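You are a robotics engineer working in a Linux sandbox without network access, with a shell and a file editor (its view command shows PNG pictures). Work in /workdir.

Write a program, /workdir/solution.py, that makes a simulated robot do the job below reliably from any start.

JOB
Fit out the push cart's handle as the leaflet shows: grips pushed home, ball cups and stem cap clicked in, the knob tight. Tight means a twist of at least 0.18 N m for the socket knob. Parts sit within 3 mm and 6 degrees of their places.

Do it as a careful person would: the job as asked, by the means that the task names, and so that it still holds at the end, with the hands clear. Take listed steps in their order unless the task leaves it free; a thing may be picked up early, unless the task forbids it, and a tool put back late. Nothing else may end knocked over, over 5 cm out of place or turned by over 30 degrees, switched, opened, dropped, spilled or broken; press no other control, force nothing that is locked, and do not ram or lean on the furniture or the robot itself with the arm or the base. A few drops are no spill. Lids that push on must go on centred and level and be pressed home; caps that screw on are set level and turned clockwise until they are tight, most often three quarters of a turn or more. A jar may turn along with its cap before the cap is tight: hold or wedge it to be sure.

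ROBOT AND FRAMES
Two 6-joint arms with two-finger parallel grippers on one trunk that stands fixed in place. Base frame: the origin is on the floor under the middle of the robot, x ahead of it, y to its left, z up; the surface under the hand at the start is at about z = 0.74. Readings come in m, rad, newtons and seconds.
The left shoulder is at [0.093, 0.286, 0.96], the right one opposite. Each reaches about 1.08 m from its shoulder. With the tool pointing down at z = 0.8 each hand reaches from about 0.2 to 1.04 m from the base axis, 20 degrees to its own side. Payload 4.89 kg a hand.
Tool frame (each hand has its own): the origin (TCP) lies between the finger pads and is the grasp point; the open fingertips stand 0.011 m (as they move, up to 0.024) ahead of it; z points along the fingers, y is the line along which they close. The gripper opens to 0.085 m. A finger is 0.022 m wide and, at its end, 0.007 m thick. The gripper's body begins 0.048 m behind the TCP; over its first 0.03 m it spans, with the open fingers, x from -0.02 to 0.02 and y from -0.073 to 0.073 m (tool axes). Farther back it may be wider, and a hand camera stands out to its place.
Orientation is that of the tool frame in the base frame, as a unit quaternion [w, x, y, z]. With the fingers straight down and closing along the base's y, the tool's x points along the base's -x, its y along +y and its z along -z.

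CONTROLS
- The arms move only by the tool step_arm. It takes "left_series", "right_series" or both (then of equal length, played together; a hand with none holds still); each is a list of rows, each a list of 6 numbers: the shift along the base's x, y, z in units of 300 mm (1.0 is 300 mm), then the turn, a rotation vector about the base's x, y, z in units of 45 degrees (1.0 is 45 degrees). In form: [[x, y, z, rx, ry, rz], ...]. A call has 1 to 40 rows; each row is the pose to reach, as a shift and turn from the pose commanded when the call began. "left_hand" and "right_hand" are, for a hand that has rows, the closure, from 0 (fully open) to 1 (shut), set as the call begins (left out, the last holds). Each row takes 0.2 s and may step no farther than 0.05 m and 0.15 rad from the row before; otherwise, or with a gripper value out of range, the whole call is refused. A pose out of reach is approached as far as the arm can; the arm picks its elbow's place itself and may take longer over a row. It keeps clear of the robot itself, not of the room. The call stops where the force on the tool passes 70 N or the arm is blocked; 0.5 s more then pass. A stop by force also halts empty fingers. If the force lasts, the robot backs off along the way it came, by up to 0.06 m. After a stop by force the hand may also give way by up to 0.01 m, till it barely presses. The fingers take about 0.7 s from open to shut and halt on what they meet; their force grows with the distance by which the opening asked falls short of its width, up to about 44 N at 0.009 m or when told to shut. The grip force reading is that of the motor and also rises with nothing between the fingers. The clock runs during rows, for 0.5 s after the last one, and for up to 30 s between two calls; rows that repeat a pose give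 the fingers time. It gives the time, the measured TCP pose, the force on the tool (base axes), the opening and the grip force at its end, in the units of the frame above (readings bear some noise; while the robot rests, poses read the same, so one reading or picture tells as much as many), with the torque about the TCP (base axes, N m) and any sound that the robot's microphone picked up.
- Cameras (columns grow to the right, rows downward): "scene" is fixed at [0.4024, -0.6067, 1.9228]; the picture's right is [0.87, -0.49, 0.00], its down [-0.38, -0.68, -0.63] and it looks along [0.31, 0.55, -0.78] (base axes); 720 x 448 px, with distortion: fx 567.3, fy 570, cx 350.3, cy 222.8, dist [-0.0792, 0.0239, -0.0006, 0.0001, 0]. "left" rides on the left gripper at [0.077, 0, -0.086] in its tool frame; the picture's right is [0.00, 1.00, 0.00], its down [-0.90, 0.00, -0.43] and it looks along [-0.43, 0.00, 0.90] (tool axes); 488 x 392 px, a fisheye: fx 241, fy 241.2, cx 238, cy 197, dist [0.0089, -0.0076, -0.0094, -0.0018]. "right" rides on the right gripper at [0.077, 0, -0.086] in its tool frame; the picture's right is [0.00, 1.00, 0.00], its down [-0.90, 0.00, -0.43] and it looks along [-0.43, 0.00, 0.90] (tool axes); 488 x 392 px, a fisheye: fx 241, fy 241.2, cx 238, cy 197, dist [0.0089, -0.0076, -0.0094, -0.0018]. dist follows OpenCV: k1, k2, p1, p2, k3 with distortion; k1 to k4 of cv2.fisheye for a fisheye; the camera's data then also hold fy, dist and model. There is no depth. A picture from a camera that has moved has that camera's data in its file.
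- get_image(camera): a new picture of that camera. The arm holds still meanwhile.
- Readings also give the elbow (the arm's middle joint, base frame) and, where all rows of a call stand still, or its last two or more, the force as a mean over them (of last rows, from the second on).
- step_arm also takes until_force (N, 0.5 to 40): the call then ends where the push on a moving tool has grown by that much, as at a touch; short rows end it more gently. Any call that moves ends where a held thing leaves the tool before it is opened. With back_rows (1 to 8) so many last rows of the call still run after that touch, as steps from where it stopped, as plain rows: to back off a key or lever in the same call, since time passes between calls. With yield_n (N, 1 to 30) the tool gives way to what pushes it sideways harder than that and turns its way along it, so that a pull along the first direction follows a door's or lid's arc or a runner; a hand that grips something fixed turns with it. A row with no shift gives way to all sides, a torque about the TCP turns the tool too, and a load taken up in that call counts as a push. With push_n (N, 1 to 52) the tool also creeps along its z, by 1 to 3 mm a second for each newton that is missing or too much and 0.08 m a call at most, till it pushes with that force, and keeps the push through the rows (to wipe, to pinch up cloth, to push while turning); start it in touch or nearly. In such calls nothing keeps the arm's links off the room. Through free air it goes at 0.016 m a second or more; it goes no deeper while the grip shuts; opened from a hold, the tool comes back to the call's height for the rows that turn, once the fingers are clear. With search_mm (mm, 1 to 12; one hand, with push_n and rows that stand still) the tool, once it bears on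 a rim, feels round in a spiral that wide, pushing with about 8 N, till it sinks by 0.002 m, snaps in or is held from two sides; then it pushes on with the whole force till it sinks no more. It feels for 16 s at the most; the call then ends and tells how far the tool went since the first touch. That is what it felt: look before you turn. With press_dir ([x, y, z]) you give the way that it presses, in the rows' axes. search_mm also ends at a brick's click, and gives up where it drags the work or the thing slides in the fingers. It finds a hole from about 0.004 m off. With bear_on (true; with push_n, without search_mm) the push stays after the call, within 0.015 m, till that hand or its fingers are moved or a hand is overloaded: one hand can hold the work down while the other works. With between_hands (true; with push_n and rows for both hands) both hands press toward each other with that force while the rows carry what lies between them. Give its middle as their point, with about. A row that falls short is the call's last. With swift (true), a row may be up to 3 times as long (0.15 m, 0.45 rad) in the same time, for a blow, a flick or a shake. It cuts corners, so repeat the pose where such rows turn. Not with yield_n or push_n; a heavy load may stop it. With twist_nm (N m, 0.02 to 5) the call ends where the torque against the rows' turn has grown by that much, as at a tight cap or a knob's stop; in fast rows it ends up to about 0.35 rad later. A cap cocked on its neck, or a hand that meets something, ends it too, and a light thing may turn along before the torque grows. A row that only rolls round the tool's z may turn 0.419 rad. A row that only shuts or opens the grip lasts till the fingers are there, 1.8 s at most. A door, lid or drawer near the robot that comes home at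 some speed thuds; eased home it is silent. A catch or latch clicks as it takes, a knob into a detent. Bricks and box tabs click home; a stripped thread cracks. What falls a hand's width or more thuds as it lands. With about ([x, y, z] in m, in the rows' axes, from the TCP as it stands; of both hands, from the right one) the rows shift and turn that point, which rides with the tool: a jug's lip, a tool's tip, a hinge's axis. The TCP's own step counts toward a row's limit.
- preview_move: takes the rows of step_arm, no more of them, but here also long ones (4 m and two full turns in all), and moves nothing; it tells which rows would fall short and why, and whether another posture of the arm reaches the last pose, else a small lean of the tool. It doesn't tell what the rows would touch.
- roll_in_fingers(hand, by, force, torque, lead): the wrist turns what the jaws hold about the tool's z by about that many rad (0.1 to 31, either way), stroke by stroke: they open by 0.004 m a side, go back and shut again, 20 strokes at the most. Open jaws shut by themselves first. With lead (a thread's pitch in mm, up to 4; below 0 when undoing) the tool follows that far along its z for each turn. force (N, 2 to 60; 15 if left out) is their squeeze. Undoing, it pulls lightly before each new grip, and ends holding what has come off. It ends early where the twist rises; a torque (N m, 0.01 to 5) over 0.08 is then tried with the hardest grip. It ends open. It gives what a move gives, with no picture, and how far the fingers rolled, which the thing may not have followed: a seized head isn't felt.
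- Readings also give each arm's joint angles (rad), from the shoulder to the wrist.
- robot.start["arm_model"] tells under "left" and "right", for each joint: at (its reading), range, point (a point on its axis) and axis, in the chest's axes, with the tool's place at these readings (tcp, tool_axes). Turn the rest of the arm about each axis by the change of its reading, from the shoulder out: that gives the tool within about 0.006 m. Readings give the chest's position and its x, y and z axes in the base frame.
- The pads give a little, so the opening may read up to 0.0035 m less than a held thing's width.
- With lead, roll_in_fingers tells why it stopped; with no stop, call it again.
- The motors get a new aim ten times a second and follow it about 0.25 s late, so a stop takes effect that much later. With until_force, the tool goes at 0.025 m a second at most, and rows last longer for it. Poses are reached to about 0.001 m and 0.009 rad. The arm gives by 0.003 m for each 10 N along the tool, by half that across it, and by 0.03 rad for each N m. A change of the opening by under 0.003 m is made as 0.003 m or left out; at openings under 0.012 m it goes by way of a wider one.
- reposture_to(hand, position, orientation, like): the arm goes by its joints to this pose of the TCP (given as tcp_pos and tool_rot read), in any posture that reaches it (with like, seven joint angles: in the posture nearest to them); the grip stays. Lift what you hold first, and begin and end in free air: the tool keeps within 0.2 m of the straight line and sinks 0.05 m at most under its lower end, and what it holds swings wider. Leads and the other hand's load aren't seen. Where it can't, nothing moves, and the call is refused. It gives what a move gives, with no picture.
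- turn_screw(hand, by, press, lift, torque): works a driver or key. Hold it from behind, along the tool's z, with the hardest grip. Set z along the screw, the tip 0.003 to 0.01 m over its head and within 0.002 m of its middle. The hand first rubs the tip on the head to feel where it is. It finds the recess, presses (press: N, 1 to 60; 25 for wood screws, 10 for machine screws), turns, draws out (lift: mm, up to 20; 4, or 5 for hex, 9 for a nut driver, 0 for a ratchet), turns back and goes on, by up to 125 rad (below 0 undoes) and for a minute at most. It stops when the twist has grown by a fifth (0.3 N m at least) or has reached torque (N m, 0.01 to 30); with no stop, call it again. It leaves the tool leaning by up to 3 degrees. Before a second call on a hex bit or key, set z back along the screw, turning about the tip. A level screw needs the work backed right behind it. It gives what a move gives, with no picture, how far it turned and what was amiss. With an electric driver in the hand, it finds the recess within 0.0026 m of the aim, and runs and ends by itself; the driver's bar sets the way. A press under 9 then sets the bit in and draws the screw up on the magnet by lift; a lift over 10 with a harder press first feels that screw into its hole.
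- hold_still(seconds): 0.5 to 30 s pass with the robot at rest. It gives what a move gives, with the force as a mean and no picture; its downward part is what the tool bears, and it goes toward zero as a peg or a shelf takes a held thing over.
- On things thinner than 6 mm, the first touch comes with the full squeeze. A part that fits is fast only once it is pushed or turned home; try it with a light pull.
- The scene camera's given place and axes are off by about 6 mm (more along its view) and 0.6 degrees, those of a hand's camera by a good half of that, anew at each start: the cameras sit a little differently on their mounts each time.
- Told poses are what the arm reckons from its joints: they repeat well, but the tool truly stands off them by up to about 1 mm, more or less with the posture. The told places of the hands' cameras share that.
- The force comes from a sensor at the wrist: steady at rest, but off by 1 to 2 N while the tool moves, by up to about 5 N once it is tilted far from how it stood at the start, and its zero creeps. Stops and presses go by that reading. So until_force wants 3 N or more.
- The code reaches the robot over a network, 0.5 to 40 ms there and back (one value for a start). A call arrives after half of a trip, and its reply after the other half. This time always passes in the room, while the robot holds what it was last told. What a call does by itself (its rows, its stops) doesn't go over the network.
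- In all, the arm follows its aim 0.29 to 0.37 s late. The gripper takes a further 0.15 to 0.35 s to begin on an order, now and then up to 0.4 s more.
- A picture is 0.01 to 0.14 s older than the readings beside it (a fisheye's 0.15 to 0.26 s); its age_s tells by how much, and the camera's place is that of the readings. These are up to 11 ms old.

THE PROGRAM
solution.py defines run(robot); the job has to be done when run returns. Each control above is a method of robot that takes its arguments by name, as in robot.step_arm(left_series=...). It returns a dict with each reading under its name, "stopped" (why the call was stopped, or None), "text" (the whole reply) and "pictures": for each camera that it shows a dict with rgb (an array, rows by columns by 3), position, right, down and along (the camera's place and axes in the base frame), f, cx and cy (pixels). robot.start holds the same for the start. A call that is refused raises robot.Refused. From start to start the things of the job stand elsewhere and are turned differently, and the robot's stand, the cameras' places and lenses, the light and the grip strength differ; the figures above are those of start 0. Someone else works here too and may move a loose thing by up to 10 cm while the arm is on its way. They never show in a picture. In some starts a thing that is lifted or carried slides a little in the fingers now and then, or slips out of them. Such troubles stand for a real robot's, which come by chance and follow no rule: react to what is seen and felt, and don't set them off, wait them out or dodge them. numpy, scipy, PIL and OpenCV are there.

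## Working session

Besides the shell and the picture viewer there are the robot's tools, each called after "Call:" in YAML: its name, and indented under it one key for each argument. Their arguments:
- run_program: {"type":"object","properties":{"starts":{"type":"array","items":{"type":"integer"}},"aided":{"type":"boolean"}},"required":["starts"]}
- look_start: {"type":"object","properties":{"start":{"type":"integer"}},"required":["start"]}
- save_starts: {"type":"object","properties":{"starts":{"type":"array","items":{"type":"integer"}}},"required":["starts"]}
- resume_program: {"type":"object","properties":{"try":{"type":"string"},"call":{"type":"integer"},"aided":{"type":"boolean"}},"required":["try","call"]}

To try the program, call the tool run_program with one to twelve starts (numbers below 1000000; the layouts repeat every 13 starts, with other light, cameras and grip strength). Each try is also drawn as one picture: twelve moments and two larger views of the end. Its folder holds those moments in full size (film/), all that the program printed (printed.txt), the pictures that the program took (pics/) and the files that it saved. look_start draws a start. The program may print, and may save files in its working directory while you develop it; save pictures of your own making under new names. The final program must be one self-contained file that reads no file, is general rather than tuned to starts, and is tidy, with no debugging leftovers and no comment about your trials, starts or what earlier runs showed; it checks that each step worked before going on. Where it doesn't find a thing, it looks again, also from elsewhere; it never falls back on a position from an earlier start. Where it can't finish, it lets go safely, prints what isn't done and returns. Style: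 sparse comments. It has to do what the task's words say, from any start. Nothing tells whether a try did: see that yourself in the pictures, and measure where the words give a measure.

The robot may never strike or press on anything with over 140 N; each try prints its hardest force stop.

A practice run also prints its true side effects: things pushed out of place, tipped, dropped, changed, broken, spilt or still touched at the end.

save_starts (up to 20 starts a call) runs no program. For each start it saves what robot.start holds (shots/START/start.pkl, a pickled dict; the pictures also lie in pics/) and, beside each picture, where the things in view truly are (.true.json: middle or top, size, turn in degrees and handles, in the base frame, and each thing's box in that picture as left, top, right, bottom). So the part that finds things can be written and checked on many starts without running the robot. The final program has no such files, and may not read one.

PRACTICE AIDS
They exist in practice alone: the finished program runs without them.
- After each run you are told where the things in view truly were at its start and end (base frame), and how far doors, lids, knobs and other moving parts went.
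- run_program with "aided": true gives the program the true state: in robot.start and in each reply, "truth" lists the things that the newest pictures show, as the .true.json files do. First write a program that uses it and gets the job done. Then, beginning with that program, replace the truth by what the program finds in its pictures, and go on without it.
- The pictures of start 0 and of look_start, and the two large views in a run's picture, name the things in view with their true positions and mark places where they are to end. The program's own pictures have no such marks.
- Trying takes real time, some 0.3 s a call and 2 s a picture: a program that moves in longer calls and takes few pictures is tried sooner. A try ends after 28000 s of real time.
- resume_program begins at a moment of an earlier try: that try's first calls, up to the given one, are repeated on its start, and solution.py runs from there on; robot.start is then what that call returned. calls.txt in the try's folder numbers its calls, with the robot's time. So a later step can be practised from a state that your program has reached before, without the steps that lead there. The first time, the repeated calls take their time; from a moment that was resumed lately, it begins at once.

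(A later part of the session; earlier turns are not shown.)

View /workdir/v/b1.png

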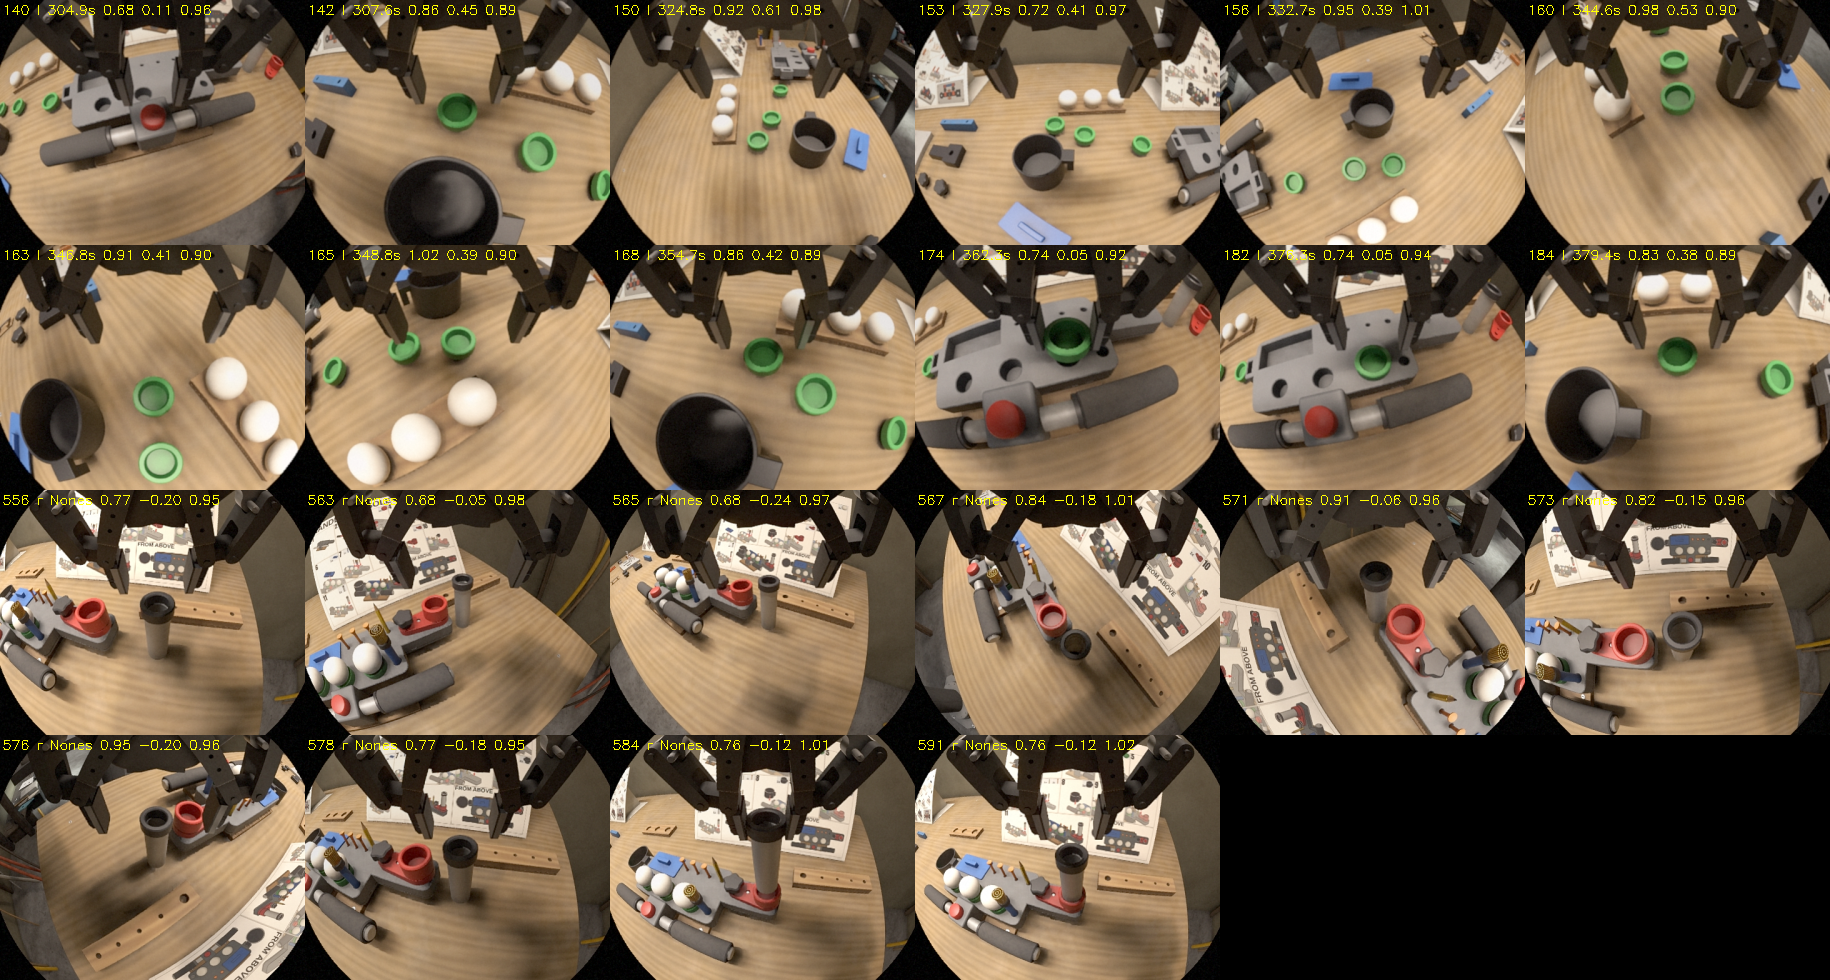

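View /workdir/v/b2.png

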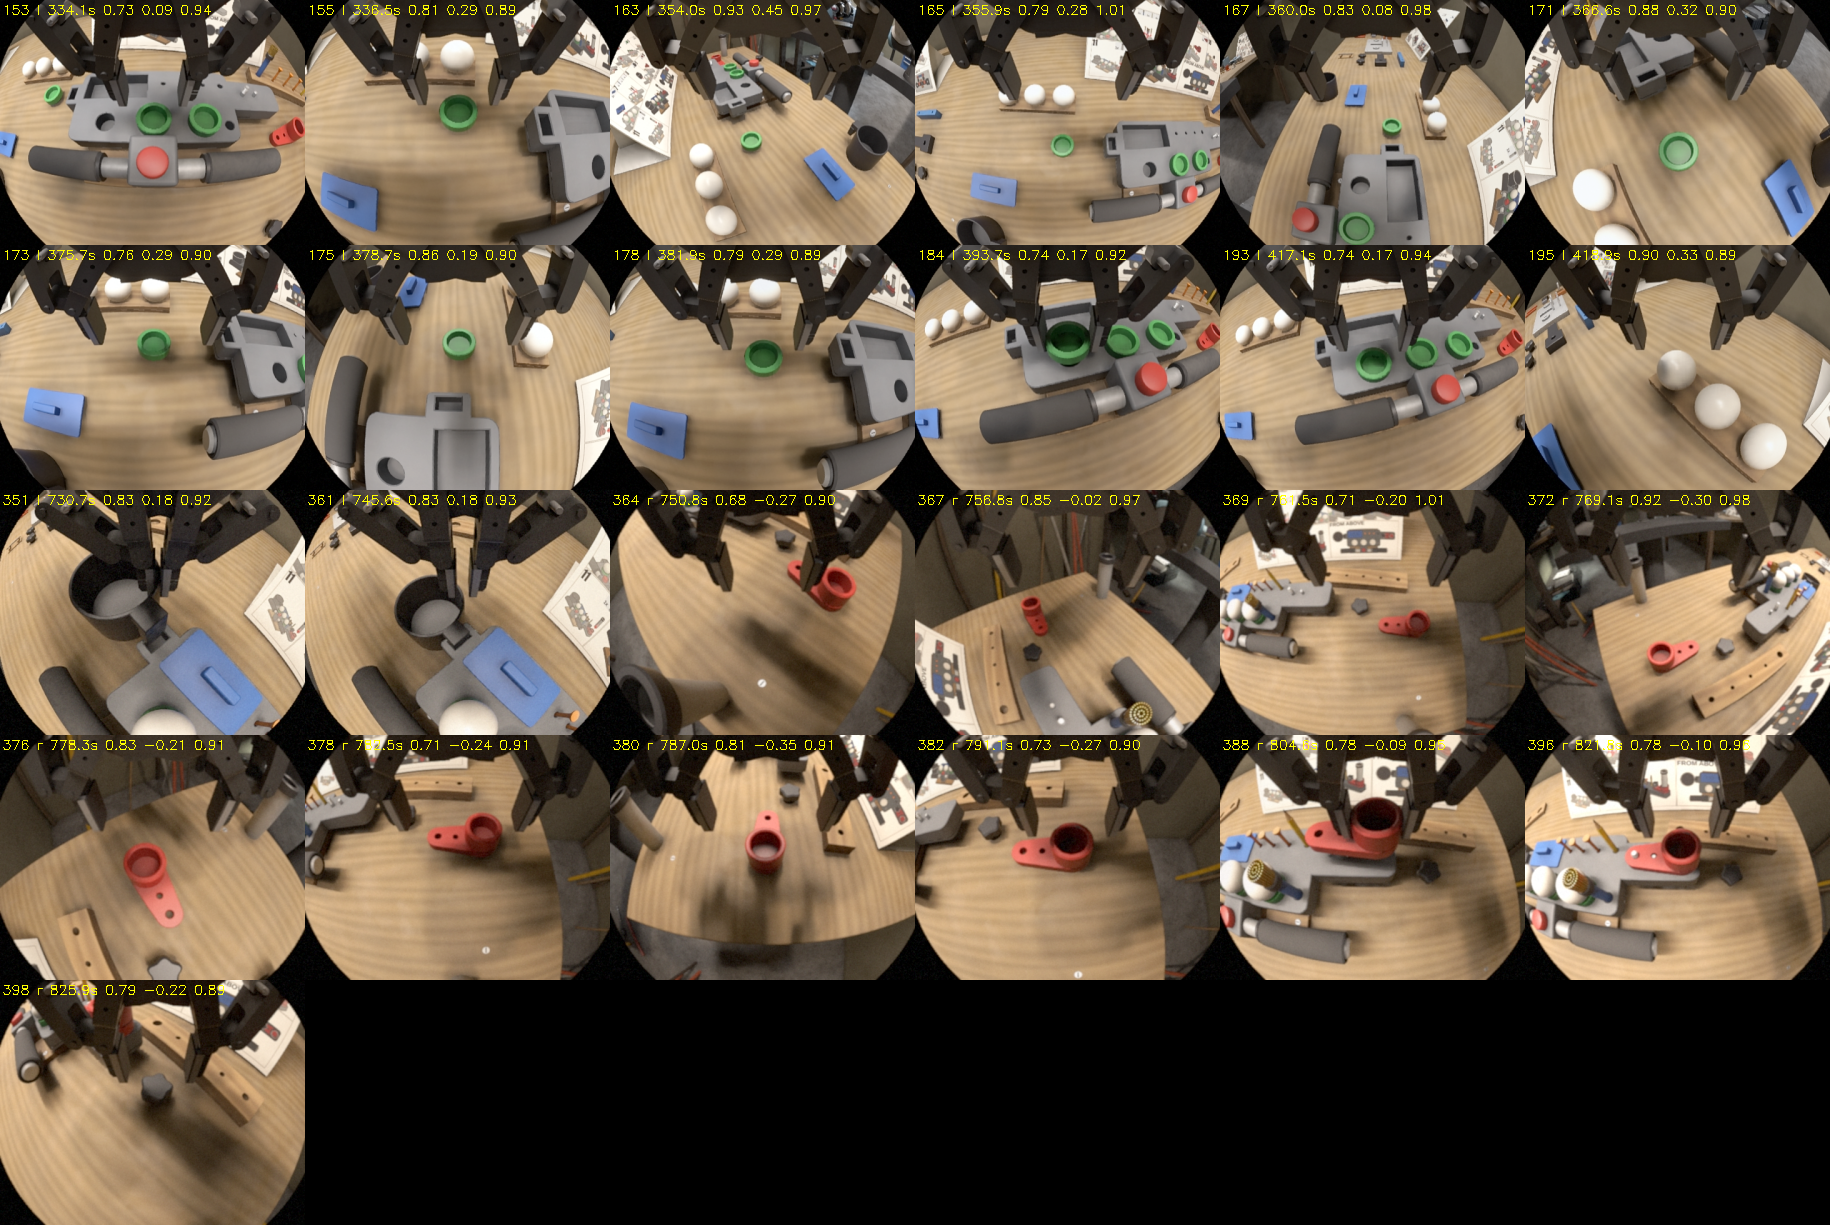

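```bash
cd /workdir && awk '$1>=140 && $1<=151' runs/046_start30014/calls.txt | cut -c1-220; echo; tail -45 runs/046_start30014/calls.txt | head -20 | cut -c1-220; echo; awk '$1>=153 && $1<=164' runs/046_start30021/calls.txt | cut -c1-220; python3 -m py_compile solution.py && echo ok
```

```text
140 304.9 s get_image
141 305.8 s step_arm
142 307.6 s step_arm
143 309.7 s step_arm
144 310.7 s step_arm
145 319.2 s step_arm
146 319.2 s get_image
147 320.6 s step_arm
148 321.4 s step_arm
149 322.9 s step_arm
150 324.8 s step_arm
151 326.1 s step_arm

499 994.0 s step_arm
500 995.2 s step_arm
501 996.4 s step_arm
502 997.7 s step_arm
503 998.9 s step_arm
504 1000.5 s step_arm
505 1002.4 s step_arm
506 1007.3 s step_arm
507 1007.3 s get_image
508 1008.2 s step_arm
509 1010.2 s step_arm
510 1011.4 s step_arm
511 1012.4 s step_arm
512 1015.0 s step_arm
513 1018.0 s step_arm
514 1018.0 s get_image
515 1021.2 s step_arm
516 1021.2 s get_image
517 1023.7 s step_arm
518 1023.7 s get_image

153 334.1 s step_arm
154 335.4 s step_arm
155 336.5 s step_arm
156 341.3 s step_arm
157 341.3 s get_image
158 342.8 s step_arm
159 344.0 s step_arm
160 349.2 s step_arm
161 350.3 s step_arm
162 352.3 s step_arm
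163 354.0 s step_arm
164 355.9 s step_arm
ok
```

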